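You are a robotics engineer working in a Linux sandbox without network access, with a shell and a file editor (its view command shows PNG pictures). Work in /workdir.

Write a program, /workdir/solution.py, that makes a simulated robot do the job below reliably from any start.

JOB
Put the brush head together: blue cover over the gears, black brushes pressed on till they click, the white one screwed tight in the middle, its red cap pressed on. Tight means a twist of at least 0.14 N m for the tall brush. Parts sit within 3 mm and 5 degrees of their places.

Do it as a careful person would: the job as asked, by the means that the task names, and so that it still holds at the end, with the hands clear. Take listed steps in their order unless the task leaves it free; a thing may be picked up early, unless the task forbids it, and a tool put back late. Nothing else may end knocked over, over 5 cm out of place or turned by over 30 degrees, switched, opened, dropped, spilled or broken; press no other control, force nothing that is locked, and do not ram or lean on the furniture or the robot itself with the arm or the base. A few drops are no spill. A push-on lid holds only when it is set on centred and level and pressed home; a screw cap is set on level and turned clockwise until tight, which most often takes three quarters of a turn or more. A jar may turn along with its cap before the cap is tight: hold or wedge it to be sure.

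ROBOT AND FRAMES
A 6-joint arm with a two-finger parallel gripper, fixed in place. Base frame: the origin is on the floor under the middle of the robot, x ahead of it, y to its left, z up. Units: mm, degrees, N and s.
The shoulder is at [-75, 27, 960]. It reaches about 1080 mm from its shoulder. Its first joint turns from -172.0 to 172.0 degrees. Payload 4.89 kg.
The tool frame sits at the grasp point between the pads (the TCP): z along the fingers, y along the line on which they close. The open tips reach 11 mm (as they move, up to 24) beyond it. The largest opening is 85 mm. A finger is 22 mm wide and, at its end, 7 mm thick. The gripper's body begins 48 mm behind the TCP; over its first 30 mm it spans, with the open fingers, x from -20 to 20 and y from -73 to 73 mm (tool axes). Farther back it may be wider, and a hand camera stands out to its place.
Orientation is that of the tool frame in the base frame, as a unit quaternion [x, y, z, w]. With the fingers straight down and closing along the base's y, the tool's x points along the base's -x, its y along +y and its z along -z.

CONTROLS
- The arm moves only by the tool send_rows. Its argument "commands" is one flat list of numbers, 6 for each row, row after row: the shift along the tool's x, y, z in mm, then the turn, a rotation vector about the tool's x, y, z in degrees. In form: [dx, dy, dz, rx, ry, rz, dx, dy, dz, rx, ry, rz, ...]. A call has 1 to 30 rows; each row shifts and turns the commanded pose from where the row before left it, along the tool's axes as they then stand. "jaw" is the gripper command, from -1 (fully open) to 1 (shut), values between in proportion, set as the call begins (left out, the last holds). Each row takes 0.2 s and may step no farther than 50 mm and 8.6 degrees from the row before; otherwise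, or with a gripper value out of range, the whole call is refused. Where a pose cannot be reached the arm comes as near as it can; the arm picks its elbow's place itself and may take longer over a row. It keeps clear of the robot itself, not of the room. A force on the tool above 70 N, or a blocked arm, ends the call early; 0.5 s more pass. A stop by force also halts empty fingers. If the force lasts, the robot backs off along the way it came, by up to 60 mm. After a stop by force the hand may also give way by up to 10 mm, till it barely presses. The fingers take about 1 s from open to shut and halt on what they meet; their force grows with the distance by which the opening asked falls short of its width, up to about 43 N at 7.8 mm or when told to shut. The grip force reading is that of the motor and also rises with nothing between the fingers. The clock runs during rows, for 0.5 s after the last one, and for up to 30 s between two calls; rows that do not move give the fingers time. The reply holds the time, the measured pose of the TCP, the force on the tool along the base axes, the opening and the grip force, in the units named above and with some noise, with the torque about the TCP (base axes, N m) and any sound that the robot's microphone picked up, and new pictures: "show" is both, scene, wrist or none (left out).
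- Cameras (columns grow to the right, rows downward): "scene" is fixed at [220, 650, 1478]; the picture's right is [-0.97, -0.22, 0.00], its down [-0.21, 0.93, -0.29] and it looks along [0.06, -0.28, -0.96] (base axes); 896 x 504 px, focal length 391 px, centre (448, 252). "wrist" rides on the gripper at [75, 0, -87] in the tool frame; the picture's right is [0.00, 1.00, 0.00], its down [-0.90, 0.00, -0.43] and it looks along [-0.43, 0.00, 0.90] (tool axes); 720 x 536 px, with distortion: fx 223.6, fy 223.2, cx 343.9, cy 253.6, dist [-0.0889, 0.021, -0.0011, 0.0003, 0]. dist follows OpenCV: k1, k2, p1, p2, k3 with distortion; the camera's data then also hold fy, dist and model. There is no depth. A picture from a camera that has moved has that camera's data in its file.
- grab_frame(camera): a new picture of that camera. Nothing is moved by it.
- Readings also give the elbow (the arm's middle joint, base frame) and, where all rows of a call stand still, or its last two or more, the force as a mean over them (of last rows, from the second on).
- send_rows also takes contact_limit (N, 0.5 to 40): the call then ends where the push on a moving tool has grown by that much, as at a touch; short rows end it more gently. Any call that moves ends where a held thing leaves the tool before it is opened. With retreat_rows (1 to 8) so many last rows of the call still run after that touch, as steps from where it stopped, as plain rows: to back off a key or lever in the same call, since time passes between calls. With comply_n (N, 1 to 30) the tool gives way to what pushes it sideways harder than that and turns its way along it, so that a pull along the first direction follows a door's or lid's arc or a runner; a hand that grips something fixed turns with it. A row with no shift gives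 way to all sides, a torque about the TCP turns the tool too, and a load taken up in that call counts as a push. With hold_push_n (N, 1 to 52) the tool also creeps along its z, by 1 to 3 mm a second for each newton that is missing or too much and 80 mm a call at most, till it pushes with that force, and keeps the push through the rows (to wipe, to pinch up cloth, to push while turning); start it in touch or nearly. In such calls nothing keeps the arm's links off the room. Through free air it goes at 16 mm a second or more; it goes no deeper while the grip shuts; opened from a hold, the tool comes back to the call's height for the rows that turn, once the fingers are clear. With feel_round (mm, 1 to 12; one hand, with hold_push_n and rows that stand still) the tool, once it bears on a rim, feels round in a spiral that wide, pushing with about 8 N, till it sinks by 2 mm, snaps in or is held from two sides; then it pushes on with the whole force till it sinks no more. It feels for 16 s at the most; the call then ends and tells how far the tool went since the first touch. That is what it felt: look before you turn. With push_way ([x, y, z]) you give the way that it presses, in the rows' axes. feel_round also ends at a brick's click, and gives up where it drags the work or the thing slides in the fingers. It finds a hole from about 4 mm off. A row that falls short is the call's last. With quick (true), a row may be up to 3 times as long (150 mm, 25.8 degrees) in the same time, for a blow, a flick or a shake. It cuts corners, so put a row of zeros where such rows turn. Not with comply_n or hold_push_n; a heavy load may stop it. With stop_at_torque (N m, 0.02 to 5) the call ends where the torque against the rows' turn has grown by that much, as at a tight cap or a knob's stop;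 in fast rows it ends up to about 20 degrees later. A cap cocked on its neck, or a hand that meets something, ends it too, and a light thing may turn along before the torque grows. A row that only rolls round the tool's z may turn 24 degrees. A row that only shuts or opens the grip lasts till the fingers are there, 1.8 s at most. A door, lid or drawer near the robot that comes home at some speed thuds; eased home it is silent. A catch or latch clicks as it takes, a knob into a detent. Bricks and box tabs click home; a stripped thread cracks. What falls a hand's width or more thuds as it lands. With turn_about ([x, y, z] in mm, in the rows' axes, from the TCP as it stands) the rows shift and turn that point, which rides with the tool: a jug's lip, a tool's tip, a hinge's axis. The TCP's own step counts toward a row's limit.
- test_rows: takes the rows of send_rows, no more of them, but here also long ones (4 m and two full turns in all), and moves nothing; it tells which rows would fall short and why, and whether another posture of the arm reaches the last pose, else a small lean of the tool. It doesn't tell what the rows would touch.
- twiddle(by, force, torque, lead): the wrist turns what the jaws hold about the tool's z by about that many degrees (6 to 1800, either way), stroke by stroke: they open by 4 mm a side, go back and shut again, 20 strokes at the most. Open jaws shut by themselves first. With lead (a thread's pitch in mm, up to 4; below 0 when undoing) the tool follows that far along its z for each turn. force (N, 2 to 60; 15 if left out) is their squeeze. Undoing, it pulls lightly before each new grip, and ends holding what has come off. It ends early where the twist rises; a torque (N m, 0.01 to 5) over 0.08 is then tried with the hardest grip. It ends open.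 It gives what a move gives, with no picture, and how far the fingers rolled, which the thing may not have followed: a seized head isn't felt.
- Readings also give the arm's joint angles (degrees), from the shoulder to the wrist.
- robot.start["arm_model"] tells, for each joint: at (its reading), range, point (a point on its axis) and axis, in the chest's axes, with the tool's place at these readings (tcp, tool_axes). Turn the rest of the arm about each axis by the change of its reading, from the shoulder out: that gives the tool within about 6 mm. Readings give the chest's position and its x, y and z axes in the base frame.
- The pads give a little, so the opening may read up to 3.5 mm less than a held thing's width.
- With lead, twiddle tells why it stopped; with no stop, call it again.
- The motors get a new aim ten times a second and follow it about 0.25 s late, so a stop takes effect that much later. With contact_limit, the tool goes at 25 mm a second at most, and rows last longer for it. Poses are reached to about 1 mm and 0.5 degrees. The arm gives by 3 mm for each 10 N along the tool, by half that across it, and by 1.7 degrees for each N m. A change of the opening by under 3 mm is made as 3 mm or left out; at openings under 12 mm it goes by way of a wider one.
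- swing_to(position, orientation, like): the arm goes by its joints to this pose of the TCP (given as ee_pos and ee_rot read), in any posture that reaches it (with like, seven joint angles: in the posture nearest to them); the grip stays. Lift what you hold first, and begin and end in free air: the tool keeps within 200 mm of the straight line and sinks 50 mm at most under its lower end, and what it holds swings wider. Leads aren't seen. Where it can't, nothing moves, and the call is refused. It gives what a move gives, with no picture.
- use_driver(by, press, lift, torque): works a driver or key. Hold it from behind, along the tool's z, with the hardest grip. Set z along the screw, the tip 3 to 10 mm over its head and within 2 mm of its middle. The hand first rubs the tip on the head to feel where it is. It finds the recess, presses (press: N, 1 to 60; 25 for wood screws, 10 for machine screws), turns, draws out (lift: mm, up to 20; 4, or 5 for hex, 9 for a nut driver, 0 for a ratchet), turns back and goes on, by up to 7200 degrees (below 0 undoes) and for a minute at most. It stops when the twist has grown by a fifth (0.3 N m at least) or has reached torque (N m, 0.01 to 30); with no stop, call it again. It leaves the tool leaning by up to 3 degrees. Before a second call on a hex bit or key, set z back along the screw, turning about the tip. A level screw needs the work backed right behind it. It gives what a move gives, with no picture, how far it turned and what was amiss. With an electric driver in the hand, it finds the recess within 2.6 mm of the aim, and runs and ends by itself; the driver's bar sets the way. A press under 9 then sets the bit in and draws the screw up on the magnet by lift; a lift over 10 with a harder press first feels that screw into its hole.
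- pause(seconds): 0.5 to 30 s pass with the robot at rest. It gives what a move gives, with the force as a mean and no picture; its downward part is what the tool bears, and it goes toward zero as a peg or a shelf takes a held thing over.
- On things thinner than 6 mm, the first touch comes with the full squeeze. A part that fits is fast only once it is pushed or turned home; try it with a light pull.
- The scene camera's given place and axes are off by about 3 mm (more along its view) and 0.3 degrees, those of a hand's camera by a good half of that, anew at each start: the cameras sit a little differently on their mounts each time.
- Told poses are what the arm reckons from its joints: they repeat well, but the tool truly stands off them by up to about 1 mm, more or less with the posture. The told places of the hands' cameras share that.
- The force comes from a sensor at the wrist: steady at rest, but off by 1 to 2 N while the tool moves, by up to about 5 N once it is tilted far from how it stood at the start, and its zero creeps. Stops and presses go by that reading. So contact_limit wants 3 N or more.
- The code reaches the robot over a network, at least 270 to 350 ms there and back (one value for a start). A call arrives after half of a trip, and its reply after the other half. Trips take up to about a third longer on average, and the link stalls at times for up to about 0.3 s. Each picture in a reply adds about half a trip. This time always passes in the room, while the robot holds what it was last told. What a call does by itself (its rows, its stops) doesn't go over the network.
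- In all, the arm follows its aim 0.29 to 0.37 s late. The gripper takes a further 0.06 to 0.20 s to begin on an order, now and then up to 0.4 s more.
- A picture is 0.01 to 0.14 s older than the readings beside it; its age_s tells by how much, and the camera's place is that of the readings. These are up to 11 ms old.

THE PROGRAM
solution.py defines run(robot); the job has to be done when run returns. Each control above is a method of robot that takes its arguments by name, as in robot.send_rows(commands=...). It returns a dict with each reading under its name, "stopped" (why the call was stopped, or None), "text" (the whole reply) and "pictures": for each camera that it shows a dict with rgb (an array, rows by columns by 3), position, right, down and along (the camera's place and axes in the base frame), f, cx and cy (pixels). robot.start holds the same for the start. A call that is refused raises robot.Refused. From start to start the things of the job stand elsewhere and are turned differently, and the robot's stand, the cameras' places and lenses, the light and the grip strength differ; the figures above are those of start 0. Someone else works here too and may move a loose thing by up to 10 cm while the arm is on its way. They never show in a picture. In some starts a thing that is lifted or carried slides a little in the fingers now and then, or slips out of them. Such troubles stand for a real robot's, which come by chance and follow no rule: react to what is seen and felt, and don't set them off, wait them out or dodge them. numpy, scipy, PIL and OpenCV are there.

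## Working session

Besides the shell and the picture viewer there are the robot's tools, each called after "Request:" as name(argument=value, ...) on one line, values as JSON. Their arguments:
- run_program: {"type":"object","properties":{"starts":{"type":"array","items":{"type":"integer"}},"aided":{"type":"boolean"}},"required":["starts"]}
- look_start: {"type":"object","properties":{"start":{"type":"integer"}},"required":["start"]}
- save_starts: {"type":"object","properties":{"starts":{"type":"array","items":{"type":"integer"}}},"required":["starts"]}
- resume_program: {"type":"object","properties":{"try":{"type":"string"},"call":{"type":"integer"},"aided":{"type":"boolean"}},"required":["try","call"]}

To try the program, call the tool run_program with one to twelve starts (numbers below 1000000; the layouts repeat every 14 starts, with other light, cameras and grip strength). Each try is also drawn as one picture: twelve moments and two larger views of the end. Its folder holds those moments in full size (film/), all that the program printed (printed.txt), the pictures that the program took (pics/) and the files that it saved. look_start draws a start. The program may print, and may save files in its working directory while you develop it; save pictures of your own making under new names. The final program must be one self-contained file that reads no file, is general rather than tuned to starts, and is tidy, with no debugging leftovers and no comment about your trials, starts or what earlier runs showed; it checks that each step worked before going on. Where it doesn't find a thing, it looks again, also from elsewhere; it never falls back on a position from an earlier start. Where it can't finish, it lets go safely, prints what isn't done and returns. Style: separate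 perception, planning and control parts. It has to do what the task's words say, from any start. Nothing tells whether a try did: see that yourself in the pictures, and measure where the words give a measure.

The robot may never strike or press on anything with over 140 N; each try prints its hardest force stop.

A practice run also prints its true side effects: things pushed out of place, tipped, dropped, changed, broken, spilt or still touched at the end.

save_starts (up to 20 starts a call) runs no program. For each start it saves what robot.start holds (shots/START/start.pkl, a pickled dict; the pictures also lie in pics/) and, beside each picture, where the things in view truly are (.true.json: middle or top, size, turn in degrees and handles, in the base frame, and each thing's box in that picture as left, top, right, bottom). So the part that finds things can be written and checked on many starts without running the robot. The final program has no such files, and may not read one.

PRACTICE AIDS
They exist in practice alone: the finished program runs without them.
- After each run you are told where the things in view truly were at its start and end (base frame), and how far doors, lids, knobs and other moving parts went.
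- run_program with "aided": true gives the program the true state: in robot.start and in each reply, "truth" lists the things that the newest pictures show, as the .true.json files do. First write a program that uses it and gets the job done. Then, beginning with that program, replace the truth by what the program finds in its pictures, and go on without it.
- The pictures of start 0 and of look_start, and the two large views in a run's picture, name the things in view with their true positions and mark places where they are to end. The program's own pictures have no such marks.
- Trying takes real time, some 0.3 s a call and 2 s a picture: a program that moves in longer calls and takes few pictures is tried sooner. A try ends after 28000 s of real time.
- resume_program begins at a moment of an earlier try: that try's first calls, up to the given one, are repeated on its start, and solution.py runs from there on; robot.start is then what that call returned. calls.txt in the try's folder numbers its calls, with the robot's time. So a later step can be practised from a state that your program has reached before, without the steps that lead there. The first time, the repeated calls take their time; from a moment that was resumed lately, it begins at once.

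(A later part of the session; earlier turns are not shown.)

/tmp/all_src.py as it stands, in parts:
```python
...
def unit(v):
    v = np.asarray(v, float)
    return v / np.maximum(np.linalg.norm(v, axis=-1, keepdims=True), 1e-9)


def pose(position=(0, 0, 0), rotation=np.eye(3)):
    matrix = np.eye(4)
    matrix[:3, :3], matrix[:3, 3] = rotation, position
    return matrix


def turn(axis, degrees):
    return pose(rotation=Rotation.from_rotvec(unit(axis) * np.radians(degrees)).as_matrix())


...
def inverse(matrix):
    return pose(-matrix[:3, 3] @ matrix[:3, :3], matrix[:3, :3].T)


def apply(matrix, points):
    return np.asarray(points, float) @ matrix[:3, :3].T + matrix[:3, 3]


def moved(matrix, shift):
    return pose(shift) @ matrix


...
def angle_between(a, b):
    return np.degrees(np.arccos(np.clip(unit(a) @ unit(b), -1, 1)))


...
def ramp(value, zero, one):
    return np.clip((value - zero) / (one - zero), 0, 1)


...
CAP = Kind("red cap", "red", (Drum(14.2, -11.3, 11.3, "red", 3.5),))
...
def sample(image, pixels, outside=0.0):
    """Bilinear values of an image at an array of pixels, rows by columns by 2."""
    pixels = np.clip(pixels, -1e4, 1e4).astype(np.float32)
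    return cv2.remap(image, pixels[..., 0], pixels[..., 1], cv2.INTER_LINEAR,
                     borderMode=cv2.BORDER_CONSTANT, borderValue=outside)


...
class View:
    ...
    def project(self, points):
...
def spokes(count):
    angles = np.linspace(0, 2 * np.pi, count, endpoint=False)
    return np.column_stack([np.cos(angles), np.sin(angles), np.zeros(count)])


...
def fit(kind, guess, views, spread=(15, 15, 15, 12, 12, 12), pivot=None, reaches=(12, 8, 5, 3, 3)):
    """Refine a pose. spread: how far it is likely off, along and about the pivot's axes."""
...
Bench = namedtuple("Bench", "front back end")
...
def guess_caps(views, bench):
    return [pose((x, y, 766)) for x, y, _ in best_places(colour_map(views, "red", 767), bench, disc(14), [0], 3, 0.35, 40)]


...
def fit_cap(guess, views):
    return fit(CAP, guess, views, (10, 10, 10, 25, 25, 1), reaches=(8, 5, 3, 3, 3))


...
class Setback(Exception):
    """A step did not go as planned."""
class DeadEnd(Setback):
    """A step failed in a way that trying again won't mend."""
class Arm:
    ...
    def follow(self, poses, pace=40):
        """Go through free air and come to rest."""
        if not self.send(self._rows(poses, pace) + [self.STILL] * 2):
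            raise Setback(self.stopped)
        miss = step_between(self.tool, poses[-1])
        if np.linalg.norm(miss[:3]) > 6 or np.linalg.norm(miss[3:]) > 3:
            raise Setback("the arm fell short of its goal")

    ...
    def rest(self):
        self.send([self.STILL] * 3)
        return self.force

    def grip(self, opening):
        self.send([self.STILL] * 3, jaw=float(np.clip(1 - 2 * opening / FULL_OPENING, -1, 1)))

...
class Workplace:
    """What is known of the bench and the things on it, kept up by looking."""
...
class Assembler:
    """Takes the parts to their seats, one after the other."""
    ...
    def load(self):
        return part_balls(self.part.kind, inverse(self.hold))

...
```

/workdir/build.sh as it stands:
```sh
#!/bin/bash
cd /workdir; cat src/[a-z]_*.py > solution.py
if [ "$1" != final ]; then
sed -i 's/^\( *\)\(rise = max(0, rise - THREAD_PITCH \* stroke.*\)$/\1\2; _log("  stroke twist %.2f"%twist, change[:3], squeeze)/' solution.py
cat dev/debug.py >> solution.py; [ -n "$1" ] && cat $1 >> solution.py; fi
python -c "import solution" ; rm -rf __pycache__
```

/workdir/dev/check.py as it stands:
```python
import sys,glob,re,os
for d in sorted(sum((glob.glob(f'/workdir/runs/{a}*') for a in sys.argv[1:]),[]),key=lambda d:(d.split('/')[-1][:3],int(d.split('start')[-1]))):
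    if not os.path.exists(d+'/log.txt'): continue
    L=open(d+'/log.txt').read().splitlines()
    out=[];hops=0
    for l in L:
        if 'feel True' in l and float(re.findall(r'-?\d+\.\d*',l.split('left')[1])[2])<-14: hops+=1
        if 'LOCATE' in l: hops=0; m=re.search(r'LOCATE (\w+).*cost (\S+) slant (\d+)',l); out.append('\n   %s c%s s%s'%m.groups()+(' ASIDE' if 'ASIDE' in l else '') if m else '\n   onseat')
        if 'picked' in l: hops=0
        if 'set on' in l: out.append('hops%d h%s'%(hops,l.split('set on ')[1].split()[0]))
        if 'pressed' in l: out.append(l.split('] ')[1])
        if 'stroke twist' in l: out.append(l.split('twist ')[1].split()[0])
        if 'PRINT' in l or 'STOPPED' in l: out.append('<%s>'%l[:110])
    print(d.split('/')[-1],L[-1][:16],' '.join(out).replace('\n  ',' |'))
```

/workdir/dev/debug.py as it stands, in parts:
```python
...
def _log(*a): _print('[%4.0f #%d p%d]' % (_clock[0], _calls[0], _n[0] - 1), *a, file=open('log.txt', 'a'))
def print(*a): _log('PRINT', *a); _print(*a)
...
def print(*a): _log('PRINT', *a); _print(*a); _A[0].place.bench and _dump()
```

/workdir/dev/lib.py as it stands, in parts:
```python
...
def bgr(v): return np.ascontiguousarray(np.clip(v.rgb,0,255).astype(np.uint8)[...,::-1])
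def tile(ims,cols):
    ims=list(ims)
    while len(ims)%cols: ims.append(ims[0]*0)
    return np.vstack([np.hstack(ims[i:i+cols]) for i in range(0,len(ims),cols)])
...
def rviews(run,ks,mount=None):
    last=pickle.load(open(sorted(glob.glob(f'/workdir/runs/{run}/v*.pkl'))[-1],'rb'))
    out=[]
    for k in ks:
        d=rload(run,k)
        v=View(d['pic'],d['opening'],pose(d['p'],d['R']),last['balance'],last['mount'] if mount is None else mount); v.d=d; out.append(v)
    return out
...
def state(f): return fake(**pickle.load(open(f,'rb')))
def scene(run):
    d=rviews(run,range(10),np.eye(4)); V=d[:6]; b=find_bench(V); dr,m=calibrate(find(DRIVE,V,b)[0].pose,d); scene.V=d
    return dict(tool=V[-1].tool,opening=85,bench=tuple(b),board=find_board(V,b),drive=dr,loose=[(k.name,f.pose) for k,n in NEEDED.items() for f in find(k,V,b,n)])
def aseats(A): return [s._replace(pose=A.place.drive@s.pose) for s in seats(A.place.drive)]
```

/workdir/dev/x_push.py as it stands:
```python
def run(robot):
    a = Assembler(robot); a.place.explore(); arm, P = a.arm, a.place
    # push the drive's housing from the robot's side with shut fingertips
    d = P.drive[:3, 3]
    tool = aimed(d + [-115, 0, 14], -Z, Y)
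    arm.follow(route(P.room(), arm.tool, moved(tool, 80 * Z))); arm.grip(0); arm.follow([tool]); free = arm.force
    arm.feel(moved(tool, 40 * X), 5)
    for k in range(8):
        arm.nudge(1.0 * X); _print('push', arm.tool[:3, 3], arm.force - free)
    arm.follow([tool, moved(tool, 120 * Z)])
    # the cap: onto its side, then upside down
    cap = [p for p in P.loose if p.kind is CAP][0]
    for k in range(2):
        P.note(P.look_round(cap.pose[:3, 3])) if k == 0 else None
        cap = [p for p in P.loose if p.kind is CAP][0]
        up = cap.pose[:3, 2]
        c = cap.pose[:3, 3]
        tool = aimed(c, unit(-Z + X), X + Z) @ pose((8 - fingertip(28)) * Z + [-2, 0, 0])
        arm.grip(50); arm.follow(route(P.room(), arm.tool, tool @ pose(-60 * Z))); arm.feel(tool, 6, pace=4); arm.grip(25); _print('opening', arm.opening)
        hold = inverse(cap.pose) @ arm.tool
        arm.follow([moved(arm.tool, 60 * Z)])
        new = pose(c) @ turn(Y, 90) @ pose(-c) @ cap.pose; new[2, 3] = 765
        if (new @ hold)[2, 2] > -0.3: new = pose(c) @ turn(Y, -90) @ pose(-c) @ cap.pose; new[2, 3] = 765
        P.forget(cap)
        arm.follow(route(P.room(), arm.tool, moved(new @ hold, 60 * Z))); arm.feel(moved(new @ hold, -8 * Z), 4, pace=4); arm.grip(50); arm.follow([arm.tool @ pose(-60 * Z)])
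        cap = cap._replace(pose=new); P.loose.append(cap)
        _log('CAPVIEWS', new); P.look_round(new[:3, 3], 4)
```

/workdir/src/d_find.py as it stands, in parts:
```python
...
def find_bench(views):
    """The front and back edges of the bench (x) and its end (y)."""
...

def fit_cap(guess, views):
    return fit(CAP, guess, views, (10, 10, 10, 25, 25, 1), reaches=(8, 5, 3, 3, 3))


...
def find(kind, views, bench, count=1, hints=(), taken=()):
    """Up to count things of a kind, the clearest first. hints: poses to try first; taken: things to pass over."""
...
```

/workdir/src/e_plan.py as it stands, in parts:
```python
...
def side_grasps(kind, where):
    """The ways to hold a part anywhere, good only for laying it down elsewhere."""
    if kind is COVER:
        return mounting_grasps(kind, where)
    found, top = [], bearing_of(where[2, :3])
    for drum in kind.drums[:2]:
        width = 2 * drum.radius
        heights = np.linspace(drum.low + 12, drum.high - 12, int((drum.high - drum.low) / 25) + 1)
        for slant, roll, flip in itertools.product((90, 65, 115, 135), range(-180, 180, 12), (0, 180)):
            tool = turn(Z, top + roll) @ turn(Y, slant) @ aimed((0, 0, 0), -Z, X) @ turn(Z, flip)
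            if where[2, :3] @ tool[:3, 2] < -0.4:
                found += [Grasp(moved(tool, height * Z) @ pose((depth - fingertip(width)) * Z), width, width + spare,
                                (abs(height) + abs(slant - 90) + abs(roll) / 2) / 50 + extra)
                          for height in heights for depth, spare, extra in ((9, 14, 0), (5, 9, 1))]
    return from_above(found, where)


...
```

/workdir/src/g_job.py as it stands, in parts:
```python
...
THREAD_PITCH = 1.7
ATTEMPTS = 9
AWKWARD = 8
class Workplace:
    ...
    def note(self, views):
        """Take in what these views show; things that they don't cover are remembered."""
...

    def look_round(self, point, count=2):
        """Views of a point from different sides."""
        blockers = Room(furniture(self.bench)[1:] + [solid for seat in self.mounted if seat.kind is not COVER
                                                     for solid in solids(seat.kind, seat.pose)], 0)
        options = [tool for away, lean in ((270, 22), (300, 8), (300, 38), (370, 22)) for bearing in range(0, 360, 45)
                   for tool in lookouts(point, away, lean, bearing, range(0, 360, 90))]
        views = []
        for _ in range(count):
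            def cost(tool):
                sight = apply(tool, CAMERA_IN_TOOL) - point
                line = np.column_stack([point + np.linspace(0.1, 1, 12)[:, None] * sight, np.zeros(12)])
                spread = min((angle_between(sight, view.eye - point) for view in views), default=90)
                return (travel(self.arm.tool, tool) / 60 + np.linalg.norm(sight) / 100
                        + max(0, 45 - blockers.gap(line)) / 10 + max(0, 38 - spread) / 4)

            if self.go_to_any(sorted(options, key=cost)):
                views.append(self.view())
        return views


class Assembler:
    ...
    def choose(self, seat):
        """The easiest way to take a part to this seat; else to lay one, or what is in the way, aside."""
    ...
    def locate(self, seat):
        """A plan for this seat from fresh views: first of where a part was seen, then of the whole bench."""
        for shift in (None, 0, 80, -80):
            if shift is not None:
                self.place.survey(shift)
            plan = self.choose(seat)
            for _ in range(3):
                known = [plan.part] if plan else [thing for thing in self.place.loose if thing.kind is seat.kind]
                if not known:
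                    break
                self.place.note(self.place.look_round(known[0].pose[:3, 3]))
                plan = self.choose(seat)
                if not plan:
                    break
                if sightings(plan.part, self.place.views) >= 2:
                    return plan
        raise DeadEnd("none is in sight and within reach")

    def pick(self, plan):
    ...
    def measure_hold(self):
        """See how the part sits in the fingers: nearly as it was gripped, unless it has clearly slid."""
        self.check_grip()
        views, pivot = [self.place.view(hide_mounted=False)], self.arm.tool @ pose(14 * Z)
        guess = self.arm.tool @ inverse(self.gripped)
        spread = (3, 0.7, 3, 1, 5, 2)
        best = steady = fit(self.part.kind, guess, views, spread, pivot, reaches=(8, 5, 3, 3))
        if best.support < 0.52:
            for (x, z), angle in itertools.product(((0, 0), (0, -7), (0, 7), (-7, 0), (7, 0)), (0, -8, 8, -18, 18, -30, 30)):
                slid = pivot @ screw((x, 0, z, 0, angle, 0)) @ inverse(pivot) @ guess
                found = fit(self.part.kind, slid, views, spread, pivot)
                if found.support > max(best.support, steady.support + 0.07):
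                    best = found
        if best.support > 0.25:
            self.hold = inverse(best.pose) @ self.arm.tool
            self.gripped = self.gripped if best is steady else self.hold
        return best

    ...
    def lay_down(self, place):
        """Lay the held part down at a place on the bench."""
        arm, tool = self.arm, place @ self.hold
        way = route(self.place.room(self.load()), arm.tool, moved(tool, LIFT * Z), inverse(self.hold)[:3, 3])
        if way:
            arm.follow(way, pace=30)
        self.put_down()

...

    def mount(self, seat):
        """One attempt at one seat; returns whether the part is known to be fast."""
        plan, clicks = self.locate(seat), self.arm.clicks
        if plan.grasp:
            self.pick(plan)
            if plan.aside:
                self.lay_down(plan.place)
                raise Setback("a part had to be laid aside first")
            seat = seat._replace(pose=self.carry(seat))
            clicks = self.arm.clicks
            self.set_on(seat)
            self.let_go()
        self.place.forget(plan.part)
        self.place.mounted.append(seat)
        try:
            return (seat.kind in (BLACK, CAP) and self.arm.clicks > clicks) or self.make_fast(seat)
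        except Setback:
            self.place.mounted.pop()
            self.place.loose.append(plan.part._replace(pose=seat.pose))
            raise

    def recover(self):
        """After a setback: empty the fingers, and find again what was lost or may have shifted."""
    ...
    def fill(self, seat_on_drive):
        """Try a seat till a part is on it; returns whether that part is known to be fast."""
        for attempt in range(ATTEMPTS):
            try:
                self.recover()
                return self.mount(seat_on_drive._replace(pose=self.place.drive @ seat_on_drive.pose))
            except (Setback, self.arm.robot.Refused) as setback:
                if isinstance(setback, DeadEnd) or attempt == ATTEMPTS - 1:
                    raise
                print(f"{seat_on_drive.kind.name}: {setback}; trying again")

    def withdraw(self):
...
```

Request:
run_program(starts=[39], aided=true)

```text
start 39: the program crashed; ended at 87 s after 34 calls; force stops 0; side effects: none; picture: runs/019_start39/film.png
truly, at the start (base frame, mm): brush drive middle [580.0, 610.0, 786.0], turned -90.0 degrees; gear cover middle [596.0, 904.0, 776.0], turned -84.0 degrees; short brush middle [556.0, 435.0, 785.0], turned -60.0 degrees; short brush middle [536.0, 251.0, 785.0], turned 102.0 degrees; short brush middle [710.0, 504.0, 777.0], turned -6.0 degrees; short brush middle [644.0, 248.0, 784.0], turned 148.0 degrees; tall brush middle [437.0, 484.0, 778.0], turned 62.0 degrees; bumper cap middle [463.0, 373.0, 762.0], turned -6.0 degrees
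truly, at the end (base frame, mm): brush drive middle [580.0, 610.0, 786.0], turned -90.0 degrees; gear cover middle [596.0, 904.0, 776.0], turned -84.0 degrees; short brush middle [556.0, 435.0, 785.0], turned -60.0 degrees; short brush middle [536.0, 251.0, 785.0], turned 102.0 degrees; short brush middle [710.0, 504.0, 777.0], turned -6.0 degrees; short brush middle [644.0, 248.0, 784.0], turned 148.0 degrees; tall brush middle [437.0, 484.0, 778.0], turned 62.0 degrees; bumper cap middle [463.0, 373.0, 762.0], turned -6.0 degrees; brush head cover board middle [570.0, 820.0, 758.0], turned -90.0 degrees; brush head brush board middle [570.0, 365.0, 762.0], turned -90.0 degrees
push [489.5 609.7 795.6] [-3.7 -0.9 -1.1]
push [489.5 609.6 795.6] [-5.5  0.1  0.5]
push [489.5 609.7 795.6] [-7.9 -2.1  1.5]
push [489.6 609.7 795.6] [-11.1  -2.1   2.1]
push [489.6 609.7 795.6] [-13.1  -0.9   2.4]
push [489.6 609.7 795.6] [-15.1  -3.2   3.1]
push [489.6 609.7 795.7] [-16.8  -1.3   3.2]
push [489.7 609.7 795.7] [-20.4  -1.9   4. ]
Traceback (most recent call last):
  File "solution.py", line 1700, in run
    arm.follow([tool, moved(tool, 120 * Z)])
    ~~~~~~~~~~^^^^^^^^^^^^^^^^^^^^^^^^^^^^^^
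  File "solution.py", line 1122, in follow
    raise Setback("the arm fell short of its goal")
<run_path>.Setback: the arm fell short of its goal
```

```bash
cd /workdir && sed -i 's/arm.nudge(1.0 \* X); _print/arm.nudge(2.6 * X); _print/; s/    arm.follow(\[tool, moved(tool, 120 \* Z)\])/    arm.unload(free); arm.follow([tool, moved(tool, 120 * Z)])/' dev/x_push.py && ./build.sh dev/x_push.py
```

```text
(no output)
```

Request:
run_program(starts=[39], aided=true)

```text
start 39: the program ran to its end; ended at 194 s after 79 calls; force stops 0; side effects: none; picture: runs/020_start39/film.png
truly, at the start (base frame, mm): brush drive middle [580.0, 610.0, 786.0], turned -90.0 degrees; gear cover middle [596.0, 904.0, 776.0], turned -84.0 degrees; short brush middle [556.0, 435.0, 785.0], turned -60.0 degrees; short brush middle [536.0, 251.0, 785.0], turned 102.0 degrees; short brush middle [710.0, 504.0, 777.0], turned -6.0 degrees; short brush middle [644.0, 248.0, 784.0], turned 148.0 degrees; tall brush middle [437.0, 484.0, 778.0], turned 62.0 degrees; bumper cap middle [463.0, 373.0, 762.0], turned -6.0 degrees
truly, at the end (base frame, mm): brush drive middle [594.0, 611.0, 786.0], turned -90.0 degrees; gear cover middle [596.0, 904.0, 776.0], turned -84.0 degrees; short brush middle [563.0, 440.0, 784.0], turned -64.0 degrees; short brush middle [536.0, 251.0, 785.0], turned 102.0 degrees; short brush middle [718.0, 496.0, 776.0], turned -102.0 degrees; short brush middle [644.0, 248.0, 784.0], turned 148.0 degrees; tall brush middle [444.0, 491.0, 777.0], turned -28.0 degrees; bumper cap middle [460.0, 372.0, 762.0], turned 177.0 degrees; brush head brush board middle [570.0, 365.0, 762.0], turned -90.0 degrees
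push [489.6 610.4 795.8] [-7.5 -1.1 -0.6]
push [489.6 610.4 795.8] [-13.3  -0.6   1.9]
push [489.7 610.5 795.8] [-20.5  -2.    3.3]
push [493.7 610.7 795.6] [-18.8  -1.3   2.6]
push [496.2 611.  795.6] [-17.9  -0.5   0.2]
push [498.1 610.6 795.9] [-19.3  -1.8   1.4]
push [500.2 610.8 795.8] [-18.9  -1.4   2.9]
push [503.6 610.8 796.7] [-17.2  -0.8   2. ]
opening 28.1
opening 27.5
```

```bash
cd /workdir && cat > dev/jumps.py <<'EOF'
import sys,glob,pickle,numpy as np
for d in sorted(sum((glob.glob(f'/workdir/runs/{a}*') for a in sys.argv[1:]),[])):
    known=[]; out=[]
    for k,f in enumerate(sorted(glob.glob(d+'/v*.pkl'))):
        v=pickle.load(open(f,'rb'))
        for t in v['truth'] or []:
            c=np.array(t['centre'])
            if c[2]>845 and t['name']!='brush drive' or np.linalg.norm(c-v['p'])<110 and v['opening']<35: continue
            if not any(n==t['name'] and np.linalg.norm(c-p)<4 for n,p in known):
                known.append((t['name'],c))
                if sum(n==t['name'] for n,p in known)>(4 if 'short' in t['name'] else 1): out.append('p%d %s %s'%(k,t['name'],c.astype(int).tolist()))
    print(d.split('/')[-1],'; '.join(out))
EOF
python dev/jumps.py 014 015 016 017 018; grep -A4 CAPVIEWS runs/020_start39/log.txt | head -12; python - <<'EOF'
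exec(open('/workdir/dev/lib.py').read())
n=len(glob.glob('/workdir/runs/020_start39/v*.pkl')); V=rviews('020_start39',range(n-10,n)); ims=[]
for v in V:
    t=[t for t in v.d['truth'] if t['name']=='bumper cap'][0]; print({k:t[k] for k in t if k not in('box','name')})
    c=np.round(v.project(t['centre'])).astype(int); ims.append(cv2.resize(bgr(v)[c[1]-25:c[1]+25,c[0]-25:c[0]+25],None,fx=5,fy=5,interpolation=cv2.INTER_CUBIC))
cv2.imwrite('/tmp/a.png',tile(ims,5))
EOF
```

```text
014_start14 
014_start15 
014_start17 
014_start18 
014_start19 
014_start20 
014_start21 
015_start16 p15 gear cover [480, 660, 795]; p32 short brush [627, 583, 777]; p35 short brush [580, 475, 777]
016_start14 p16 gear cover [372, 692, 795]; p37 short brush [582, 699, 777]
016_start15 p13 gear cover [517, 918, 779]; p43 gear cover [519, 922, 778]
016_start17 p15 gear cover [504, 673, 795]; p25 short brush [397, 338, 785]; p35 short brush [588, 233, 776]
016_start18 p15 gear cover [574, 591, 795]
017_start22 
017_start23 
017_start24 
017_start25 
017_start26 
017_start27 
018_start29 p15 gear cover [553, 632, 795]
018_start32 p16 gear cover [574, 591, 795]
018_start36 p15 gear cover [630, 609, 795]; p20 short brush [536, 394, 784]; p20 short brush [507, 307, 781]
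018_start37 p15 gear cover [442, 677, 795]
018_start39 p13 gear cover [509, 887, 777]; p16 gear cover [522, 859, 778]; p24 gear cover [580, 609, 795]; p40 short brush [679, 431, 777]; p43 short brush [720, 432, 777]
018_start40 p16 gear cover [600, 664, 795]; p37 short brush [484, 620, 777]
[ 145 #54 p11] CAPVIEWS [[ -0.   -0.    1.  462.1]
 [  0.    1.    0.  373. ]
 [ -1.    0.   -0.  765. ]
 [  0.    0.    0.    1. ]]
[ 166 #65 p15]   feel False left [-1.1  0.3  0.2] F [ 2.9 -0.3 -0.7]
--
[ 181 #71 p15] CAPVIEWS [[ -1.    0.   -0.  462.1]
 [  0.    1.    0.  373. ]
 [  0.    0.   -1.  765. ]
 [  0.    0.    0.    1. ]]
{'centre': [463.0, 373.0, 762.0], 'size': [30.0, 30.0, 24.0], 'yaw': -6.0, 'tilt': 0, 'foot_top_z': [750.0, 774.0]}
{'centre': [463.0, 373.0, 762.0], 'size': [30.0, 30.0, 24.0], 'yaw': -6.0, 'tilt': 0, 'foot_top_z': [750.0, 774.0]}
{'centre': [462.0, 373.0, 765.0], 'size': [30.0, 30.0, 24.0], 'yaw': -90.0, 'tilt': 90, 'foot_top_z': [748.0, 782.0]}
{'centre': [462.0, 373.0, 765.0], 'size': [30.0, 30.0, 24.0], 'yaw': -90.0, 'tilt': 90, 'foot_top_z': [748.0, 782.0]}
{'centre': [462.0, 373.0, 765.0], 'size': [30.0, 30.0, 24.0], 'yaw': -90.0, 'tilt': 90, 'foot_top_z': [748.0, 782.0]}
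{'centre': [462.0, 373.0, 765.0], 'size': [30.0, 30.0, 24.0], 'yaw': -90.0, 'tilt': 90, 'foot_top_z': [748.0, 782.0]}
{'centre': [460.0, 372.0, 762.0], 'size': [30.0, 30.0, 24.0], 'yaw': 177.0, 'tilt': 180, 'foot_top_z': [750.0, 774.0]}
{'centre': [460.0, 372.0, 762.0], 'size': [30.0, 30.0, 24.0], 'yaw': 177.0, 'tilt': 180, 'foot_top_z': [750.0, 774.0]}
{'centre': [460.0, 372.0, 762.0], 'size': [30.0, 30.0, 24.0], 'yaw': 177.0, 'tilt': 180, 'foot_top_z': [750.0, 774.0]}
{'centre': [460.0, 372.0, 762.0], 'size': [30.0, 30.0, 24.0], 'yaw': 177.0, 'tilt': 180, 'foot_top_z': [750.0, 774.0]}
```

View /tmp/a.png

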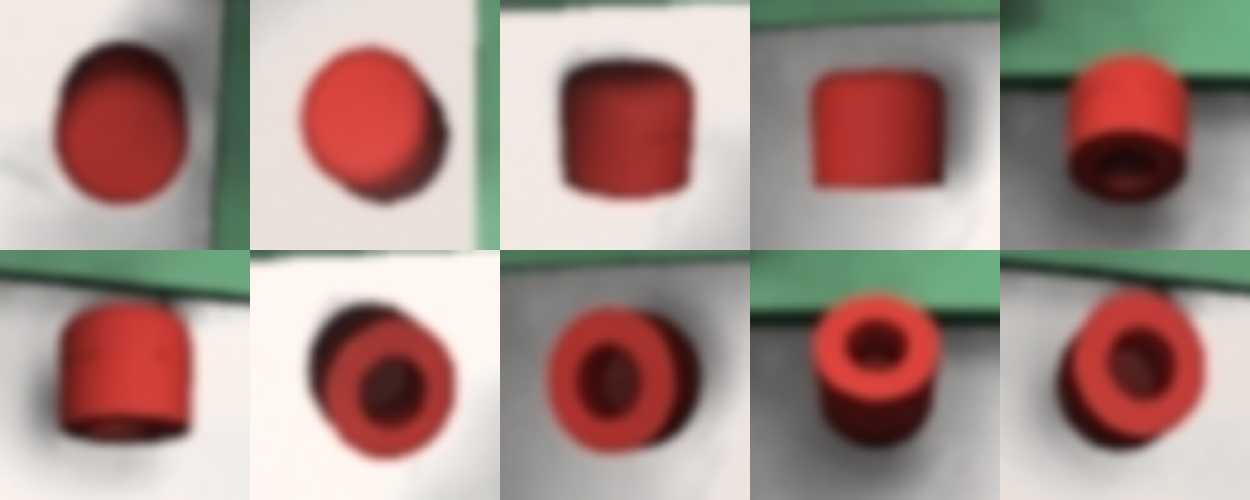

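```bash
cd /workdir && cat > /tmp/j2.py <<'EOF'
import sys,glob,pickle,json,numpy as np
S={}
for L in range(14):
    S[L]=[t for f in glob.glob(f'/workdir/shots/{L}/pics/*.true.json') for t in json.load(open(f))['things']]
for d in sorted(sum((glob.glob(f'/workdir/runs/{a}*') for a in sys.argv[1:]),[])):
    L=int(d.split('start')[1])%14; out=set()
    for k,f in enumerate(sorted(glob.glob(d+'/v*.pkl'))[:10]):
        for t in pickle.load(open(f,'rb'))['truth'] or []:
            c=np.array(t['centre']); ds=[np.linalg.norm(c-s['centre']) for s in S[L] if s['name']==t['name']]
            if ds and min(ds)>3: out.add('%s %s %.0f (%d known)'%(t['name'],c.astype(int).tolist(),min(ds),len({tuple(s['centre']) for s in S[L] if s['name']==t['name']})))
    print(d.split('/')[-1],out)
EOF
python /tmp/j2.py 014 015 016 017 018 | grep -v "set()"
```

```text
014_start21 {'tall brush [605, 450, 782] 4 (1 known)', 'tall brush [606, 450, 782] 5 (1 known)'}
```

```bash
cd /workdir && grep -h -B3 "left the tool" runs/01[5-8]*/log.txt runs/015*/printed.txt | grep -v "^--" | cut -c1-120 | head -40; cat > /tmp/c10.py <<'EOF'
exec(open('/workdir/dev/lib.py').read())
def hollowness(where, views, end):
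    """How much darker the middle of an end of the cap is than the ring round it."""
    total = 0
    for view in views:
        facing = unit(view.eye - where[:3, 3]) @ where[:3, 2] * np.sign(end)
        points = apply(where, np.array([3, 10.5])[:, None, None] * spokes(12) + end * Z)
        middle, ring = np.log(sample(view.rgb[..., 0], view.project(points)) + 10).mean(1)
        total += ramp(facing, 0.15, 0.5) * (ring - middle)
    return total / len(views)
n=len(glob.glob('/workdir/runs/020_start39/v*.pkl')); V=rviews('020_start39',range(n-10,n)); b=Bench(384,766,-76)
for name,sets in (('up',[(0,1)]),('side',list(itertools.combinations(range(2,6),2))),('down',list(itertools.combinations(range(6,10),2)))):
    for s in sets:
        W=[V[i] for i in s]; g=guess_caps(W,b)[0]
        starts=[g,g@turn(X,180)]+[g@turn(Z,y)@turn(Y,90) for y in range(0,360,45)]
        F=[fit_cap(st,W) for st in starts]
        sc=[(f.support+0.15*(hollowness(f.pose,W,-11.3)-hollowness(f.pose,W,11.3)),f) for f in F]; sc.sort(key=lambda a:-a[0])
        best=sc[0][1]; other=[(a,f) for a,f in sc if angle_between(f.pose[:3,2],best.pose[:3,2])>45][0]
        print(name,s,best.pose[:3,3],np.round(best.pose[:3,2],2),'%.2f (s%.2f)'%(sc[0][0],best.support),'rival',np.round(other[1].pose[:3,2],1),'%.2f (s%.2f)'%(other[0],other[1].support))
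EOF
python /tmp/c10.py
```

```text
[  68 #27 p11] note 2 7 blue  [525.4 915.6 769.9] ax[ 7 14 99] s0.82
[  68 #27 p11] LOCATE blue  [525.4 915.6 769.9] ax[ 7 14 99] s0.82 cost 5.0 slant 36 lean 29 open 48 
[  93 #33 p12]   feel False left [0.  0.  0.3] F [-1.  -1.  -0.1]
[  98 #35 p12] STOPPED stopped in row 10: the held thing left the tool; the commanded pose is now the measured one
[ 188 #73 p23] note 2 7 blue  [519.5 916.7 770.2] ax[ 7 15 99] s0.84
[ 188 #73 p23] LOCATE blue  [519.5 916.7 770.2] ax[ 7 15 99] s0.84 cost 7.8 slant 36 lean 28 open 48 
[ 207 #78 p24]   feel False left [-0.7 -0.3 -0.4] F [-1.  -0.1  0.6]
[ 212 #80 p24] STOPPED stopped in row 10: the held thing left the tool; the commanded pose is now the measured one
[ 472 #193 p53] note 2 7 blue  [521.6 921.1 769.7] ax[ 7 15 99] s0.83
[ 472 #193 p53] LOCATE blue  [521.6 921.1 769.7] ax[ 7 15 99] s0.83 cost 20.0 slant 36 lean 28 open 48 
[ 488 #198 p54]   feel False left [-0.8  0.7  0.8] F [ 0.  -0.5  0.7]
[ 493 #200 p54] STOPPED stopped in row 11: the held thing left the tool; the commanded pose is now the measured one
[ 131 #48 p15]   feel False left [ 0.   0.2 -0.3] F [0.  1.4 1. ]
[ 136 #50 p15]   feel False left [0.1 0.1 0.9] F [-0.1  1.4 -0.7]
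[ 138 #51 p15] picked 29.9
[ 140 #52 p15] STOPPED stopped in row 4: the held thing left the tool; the commanded pose is now the measured one
[ 462 #193 p41] note 2 4 black [679.1 431.2 775.5] ax[   0 -100    0] s0.81 | black [555.3 434.5 784.2] ax[-87 -50   0] 
[ 462 #193 p41] LOCATE black [679.1 431.2 775.5] ax[   0 -100    0] s0.81 cost 1.6 slant 55 lean 38 open 44 
[ 478 #198 p42]   feel False left [-0.9 -0.2  0.2] F [-0.8  1.6  1.3]
[ 483 #200 p42] STOPPED stopped in row 10: the held thing left the tool; the commanded pose is now the measured one
[ 460 #191 p36]   feel False left [0.2 0.6 0.2] F [-1.  -2.5  0.5]
[ 466 #193 p36]   feel False left [-0.1 -0.1  1.3] F [ 0.1 -1.6 -1.2]
[ 467 #194 p36] picked 21.8
[ 469 #195 p36] STOPPED stopped in row 4: the held thing left the tool; the commanded pose is now the measured one
[ 314 #133 p30] LOCATE black [630.9 344.7 774.8] ax[-68  74  -1] s0.76 cost 1.3 slant 55 lean 36 open 44 
[ 340 #139 p31]   feel False left [ 0.5 -0.3 -0.2] F [-1.6  1.7  1.1]
[ 344 #141 p31] picked 21.6
[ 348 #142 p31] STOPPED stopped in row 13: the held thing left the tool; the commanded pose is now the measured one
black brush: stopped in row 13: the held thing left the tool; the commanded pose is now the measured one
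up (0, 1) [462.1 373.  761.8] [0. 0. 1.] 0.78 (s0.77) rival [-0. -0. -1.] 0.77 (s0.77)
side (2, 3) [461.5 372.7 764.8] [ 1.   0.  -0.1] 0.79 (s0.79) rival [-1.  -0.   0.1] 0.77 (s0.77)
side (2, 4) [461.7 373.  765.2] [ 1.  -0.  -0.1] 0.80 (s0.76) rival [0.3 0.1 1. ] 0.78 (s0.75)
side (2, 5) [462.2 373.1 766.3] [ 1.  -0.  -0.1] 0.74 (s0.74) rival [-1.  0.  0.] 0.71 (s0.72)
side (3, 4) [462.2 373.3 764.2] [ 1.  -0.   0.1] 0.83 (s0.81) rival [-1. -0.  0.] 0.79 (s0.80)
side (3, 5) [462.4 372.9 765.3] [1. 0. 0.] 0.81 (s0.81) rival [-1. -0. -0.] 0.78 (s0.78)
side (4, 5) [463.  373.  763.8] [ 1. -0. -0.] 0.82 (s0.78) rival [-0.2  0.   1. ] 0.77 (s0.72)
down (6, 7) [459.8 371.9 764.2] [-0.1 -0.1 -1. ] 0.91 (s0.78) rival [0.1 0.1 1. ] 0.65 (s0.77)
down (6, 8) [459.7 372.  763.8] [-0.1 -0.1 -1. ] 0.90 (s0.77) rival [0.1 0.1 1. ] 0.66 (s0.76)
down (6, 9) [460.1 371.8 764.4] [-0.1 -0.1 -1. ] 0.93 (s0.79) rival [0.1 0.1 1. ] 0.66 (s0.79)
down (7, 8) [459.9 372.5 763.4] [ 0.   0.1 -1. ] 0.93 (s0.79) rival [-1.  -0.2  0.2] 0.68 (s0.66)
down (7, 9) [460.1 372.1 764.5] [ 0. -0. -1.] 0.95 (s0.81) rival [-0.  0.  1.] 0.68 (s0.81)
down (8, 9) [460.4 372.  763.2] [ 0. -0. -1.] 0.90 (s0.76) rival [-1.   0.1  0.2] 0.69 (s0.64)
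```

```bash
cd /workdir && python - <<'EOF'
exec(open('/workdir/dev/lib.py').read())
ims=[]
for run in ('016_start14','018_start29','018_start32'):
    for v in rviews(run,[3,6,7,8,9]):
        t=[t for t in v.d['truth'] if t['name']=='brush drive'][0]
        # rectified at z=765
        x,y=np.meshgrid(np.arange(-130,130),np.arange(-130,130)); P=np.stack([t['centre'][0]+x,t['centre'][1]-y,0*x+770],-1).astype(float)
        im=np.clip(sample(v.rgb,v.project(P)),0,255).astype(np.uint8)[...,::-1].copy(); cv2.putText(im,'%s %d'%(run[-2:],t['yaw']),(3,14),0,.5,(0,0,255)); ims.append(im)
cv2.imwrite('/tmp/a.png',tile(ims,5))
for L in range(14):
    T=[t for f in glob.glob(f'/workdir/shots/{L}/pics/*scene.true.json') for t in json.load(open(f))['things']]
    print(L,[(t['name'][-11:],t['yaw']) for t in T if t['name'] in('brush drive','brush head cover board')],end='; ')
print([t for t in T if t['name'] in ('brush drive','gear cover')])
EOF
```

```text
0 [('brush drive', -179.0)]; 1 [('brush drive', -90.0)]; 2 [('brush drive', -90.0)]; 3 [('brush drive', -85.0)]; 4 [('brush drive', 86.0)]; 5 [('brush drive', 18.0)]; 6 [('brush drive', 8.0)]; 7 [('brush drive', -80.0)]; 8 [('brush drive', -90.0)]; 9 [('brush drive', -88.0)]; 10 [('brush drive', -90.0)]; 11 [('brush drive', -90.0)]; 12 [('brush drive', -92.0)]; 13 [('brush drive', -95.0)]; [{'name': 'brush drive', 'centre': [644.0, 703.0, 786.0], 'size': [164.0, 164.0, 72.0], 'yaw': -95.0, 'tilt': 0, 'foot_top_z': [750.0, 822.0], 'box': [311, 408, 411, 504]}, {'name': 'gear cover', 'centre': [464.0, 918.0, 777.0], 'size': [156.0, 156.0, 24.0], 'yaw': 175.0, 'tilt': 11, 'foot_top_z': [750.0, 804.0], 'box': [434, 400, 524, 504]}]
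```

View /tmp/a.png

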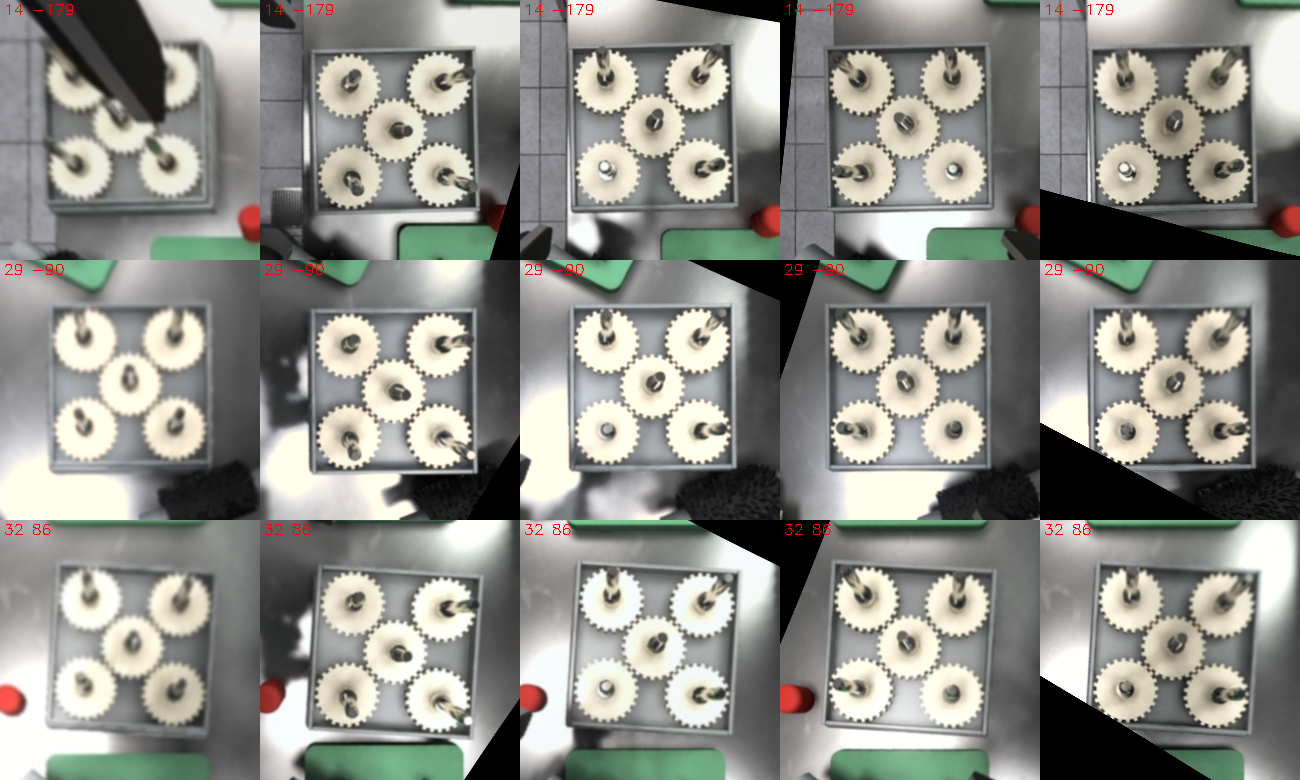

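```bash
cd /workdir && python - <<'EOF'
def sub(p,old,new):
    s=open(p).read(); assert s.count(old)==1,(p,old,s.count(old)); open(p,'w').write(s.replace(old,new))
sub('src/d_find.py','''def fit_cap(guess, views):
    return fit(CAP, guess, views, (10, 10, 10, 25, 25, 1), reaches=(8, 5, 3, 3, 3))
''','''def hole_evidence(cap, views):
    """Above 0 where the cap's base shows its dark hole; below 0 where it doesn't, or where the top does."""
    total = 0
    for view, side in itertools.product(views, (-1, 1)):
        points = apply(cap, np.array([3, 10.5])[:, None, None] * spokes(12) + side * CAP.drums[0].high * Z)
        middle, ring = np.log(sample(view.rgb[..., 0], view.project(points)) + 10).mean(1)
        facing = ramp(side * unit(view.eye - cap[:3, 3]) @ cap[:3, 2], 0.15, 0.5)
        total += facing * (ring - middle - 0.35 if side < 0 else -max(0, ring - middle))
    return total / max(len(views), 1)


def fit_cap(guess, views):
    """A fit that tries the cap upright, on its head and on its side; in doubt it stands upright."""
    middle = pose(guess[:3, 3])
    starts = [guess, middle, middle @ turn(X, 180)] + [middle @ turn(Z, yaw) @ turn(Y, 90) for yaw in range(0, 360, 45)]
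    return max((fit(CAP, start, views, (10, 10, 10, 25, 25, 1), reaches=(8, 5, 3, 3, 3)) for start in starts),
               key=lambda found: found.support + 0.2 * hole_evidence(found.pose, views) + 0.025 * (found.pose[2, 2] > 0.8))
''')
sub('src/e_plan.py','''        heights = np.linspace(drum.low + 12, drum.high - 12, int((drum.high - drum.low) / 25) + 1)
''','''        inset = min(12, (drum.high - drum.low) / 4)
        heights = np.linspace(drum.low + inset, drum.high - inset, max(2, int((drum.high - drum.low) / 25) + 1))
''')
sub('src/g_job.py','''    def look_round(self, point, count=2):
        """Views of a point from different sides."""
''','''    def look_round(self, point, count=2, close=False):
        """Views of a point from different sides."""
''')
sub('src/g_job.py','''        options = [tool for away, lean in ((270, 22), (300, 8), (300, 38), (370, 22)) for bearing in range(0, 360, 45)
''','''        stands = [(270, 22), (300, 8), (300, 38), (370, 22)] + [(190, 42)] * close
        options = [tool for away, lean in stands for bearing in range(0, 360, 45)
''')
sub('src/g_job.py','''                self.place.note(self.place.look_round(known[0].pose[:3, 3]))
''','''                small = known[0].kind is CAP
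                self.place.note(self.place.look_round(known[0].pose[:3, 3], 3 if small else 2, close=small))
''')
sub('src/g_job.py','''            for (x, z), angle in itertools.product(((0, 0), (0, -7), (0, 7), (-7, 0), (7, 0)), (0, -8, 8, -18, 18, -30, 30)):
''','''            slides = [(x, z) for x, z in itertools.product(range(-14, 15, 7), repeat=2) if abs(x) + abs(z) <= 14]
            for (x, z), angle in itertools.product(slides, (0, -8, 8, -18, 18, -30, 30)):
''')
sub('src/g_job.py','''    def mount(self, seat):
        """One attempt at one seat; returns whether the part is known to be fast."""
        plan, clicks = self.locate(seat), self.arm.clicks
        if plan.grasp:
            self.pick(plan)
            if plan.aside:
                self.lay_down(plan.place)
                raise Setback("a part had to be laid aside first")
            seat''','''    def mount(self, seat, plan):
        """Put a part on its seat and make it fast; returns whether it is known to be fast."""
        clicks = self.arm.clicks
        if plan.grasp:
            self.pick(plan)
            seat''')
sub('src/g_job.py','''        for attempt in range(ATTEMPTS):
            try:
                self.recover()
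                return self.mount(seat_on_drive._replace(pose=self.place.drive @ seat_on_drive.pose))
            except (Setback, self.arm.robot.Refused) as setback:
                if isinstance(setback, DeadEnd) or attempt == ATTEMPTS - 1:
                    raise
                print(f"{seat_on_drive.kind.name}: {setback}; trying again")
''','''        for _ in range(ATTEMPTS):
            try:
                self.recover()
                seat = seat_on_drive._replace(pose=self.place.drive @ seat_on_drive.pose)
                plan = self.locate(seat)
                if not plan.aside:
                    return self.mount(seat, plan)
                self.pick(plan)
                self.lay_down(plan.place)
            except DeadEnd:
                raise
            except (Setback, self.arm.robot.Refused) as setback:
                print(f"{seat_on_drive.kind.name}: {setback}")
        raise DeadEnd("every attempt failed")
''')
sub('src/g_job.py','ATTEMPTS = 9','ATTEMPTS = 12')
EOF
cat > /tmp/c10.py <<'EOF'
exec(open('/workdir/dev/lib.py').read())
import time
n=len(glob.glob('/workdir/runs/020_start39/v*.pkl')); V=rviews('020_start39',range(n-10,n)); b=Bench(384,766,-76)
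for name,sets in (('up',[(0,1)]),('side',list(itertools.combinations(range(2,6),3))),('down',list(itertools.combinations(range(6,10),3)))):
    for s in sets:
        t=time.time(); f=find(CAP,[V[i] for i in s],b)[0]; print(name,f.pose[:3,3],np.round(f.pose[:3,2],2),'%.1fs'%(time.time()-t))
    A=state('/workdir/dev/scenes/11.pkl'); A.place.loose=[f]; S=aseats(A); A.place.mounted=S[:-1]; pl=A.choose(S[-1]); print(pl and (pl.cost,pl.aside,angle_between(pl.grasp.hold[:3,2],-Z)))
for run in ['014_start%d'%s for s in (14,15,17,18,19,20,21)]+['017_start%d'%s for s in range(22,28)]:
    V=rviews(run,range(6)); f=find(CAP,V,find_bench(V))[0]; print(np.round(f.pose[:3,2],1),end=' ')
EOF
python /tmp/c10.py
```

```text
up [462.1 373.  761.8] [0. 0. 1.] 0.2s
(np.float64(5.486746485328052), False, np.float64(29.999999999999993))
side [461.6 373.  765.1] [ 1.   0.  -0.1] 0.3s
side [461.1 372.8 765.5] [-1. -0.  0.] 0.4s
side [462.1 373.1 765.4] [ 1.  -0.  -0.1] 0.3s
side [462.4 373.1 764.6] [ 1. -0.  0.] 0.3s
(np.float64(5.4214288137214774), False, np.float64(45.0))
down [459.7 372.1 763.8] [-0.1 -0.  -1. ] 0.3s
down [460.  372.  764.5] [-0.  -0.1 -1. ] 0.3s
down [459.9 371.9 763.9] [-0.1 -0.1 -1. ] 0.3s
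down [460.  372.3 763.8] [ 0. -0. -1.] 0.3s
(np.float64(4.0332209786739455), True, np.float64(135.0))
[0.  0.4 0.9] [-0.  -0.1  1. ] [0.1 0.  1. ] [0. 0. 1.] [-0.3  0.   1. ] [ 0.1 -0.1  1. ] [-0.  0.  1.] [-0.  0.  1.] [-0.4  0.1  0.9] [0. 0. 1.] [ 0. -0.  1.] [ 0.1 -0.   1. ] [ 0.1 -0.   1. ] 
```

```bash
cd /workdir && cat > dev/x_faults.py <<'EOF'
# practice only: drop things on the way and falsify beliefs, to exercise the recovery
_R = [None]; _dropped = {}
_explore = Workplace.explore
def _ex(self):
    _R[0] = np.random.default_rng(int(self.arm.robot.start['pictures']['wrist']['rgb'].sum()) % 100003)
    _explore(self)
    if _R[0].random() < 0.4:
        a = _R[0].uniform(0, 360); self.drive = moved(self.drive @ turn(Z, _R[0].uniform(-15, 15)), turn(Z, a)[:3, 0] * _R[0].uniform(30, 90)); _log('FAULT drive belief', self.drive[:3, 3])
Workplace.explore = _ex
_carry = Assembler.carry
def _c(self, seat):
    key = (seat.kind.name, len(self.place.mounted))
    if key in _dropped or _R[0].random() > (0.9 if seat.kind is CAP else 0.35):
        _dropped[key] = 1; return _carry(self, seat)
    _dropped[key] = 1; arm = self.arm; follow = arm.follow
    def f(way, pace=40):
        del arm.follow
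        share = _R[0].uniform(0.05, 0.5 if seat.kind is CAP else 1); follow(way[:max(1, int(share * len(way)))], pace)
        _log('FAULT drop', seat.kind.name, 'share %.2f' % share, (arm.tool @ inverse(self.hold))[:3, 3])
        arm.grip(self.held_width + 12); arm.rest(); arm.grip(25 if seat.kind is CAP else max(0, self.grasp.width - 22)); raise Setback('it slipped out of the fingers')
    arm.follow = f
    try: return _carry(self, seat)
    finally: arm.__dict__.pop('follow', None)
Assembler.carry = _c
EOF
sed -i "s/if 'PRINT' in l or 'STOPPED' in l:/if 'PRINT' in l or 'STOPPED' in l or 'FAULT' in l or 'follow drive' in l:/" dev/check.py; ./build.sh dev/x_faults.py
```

```text
(no output)
```

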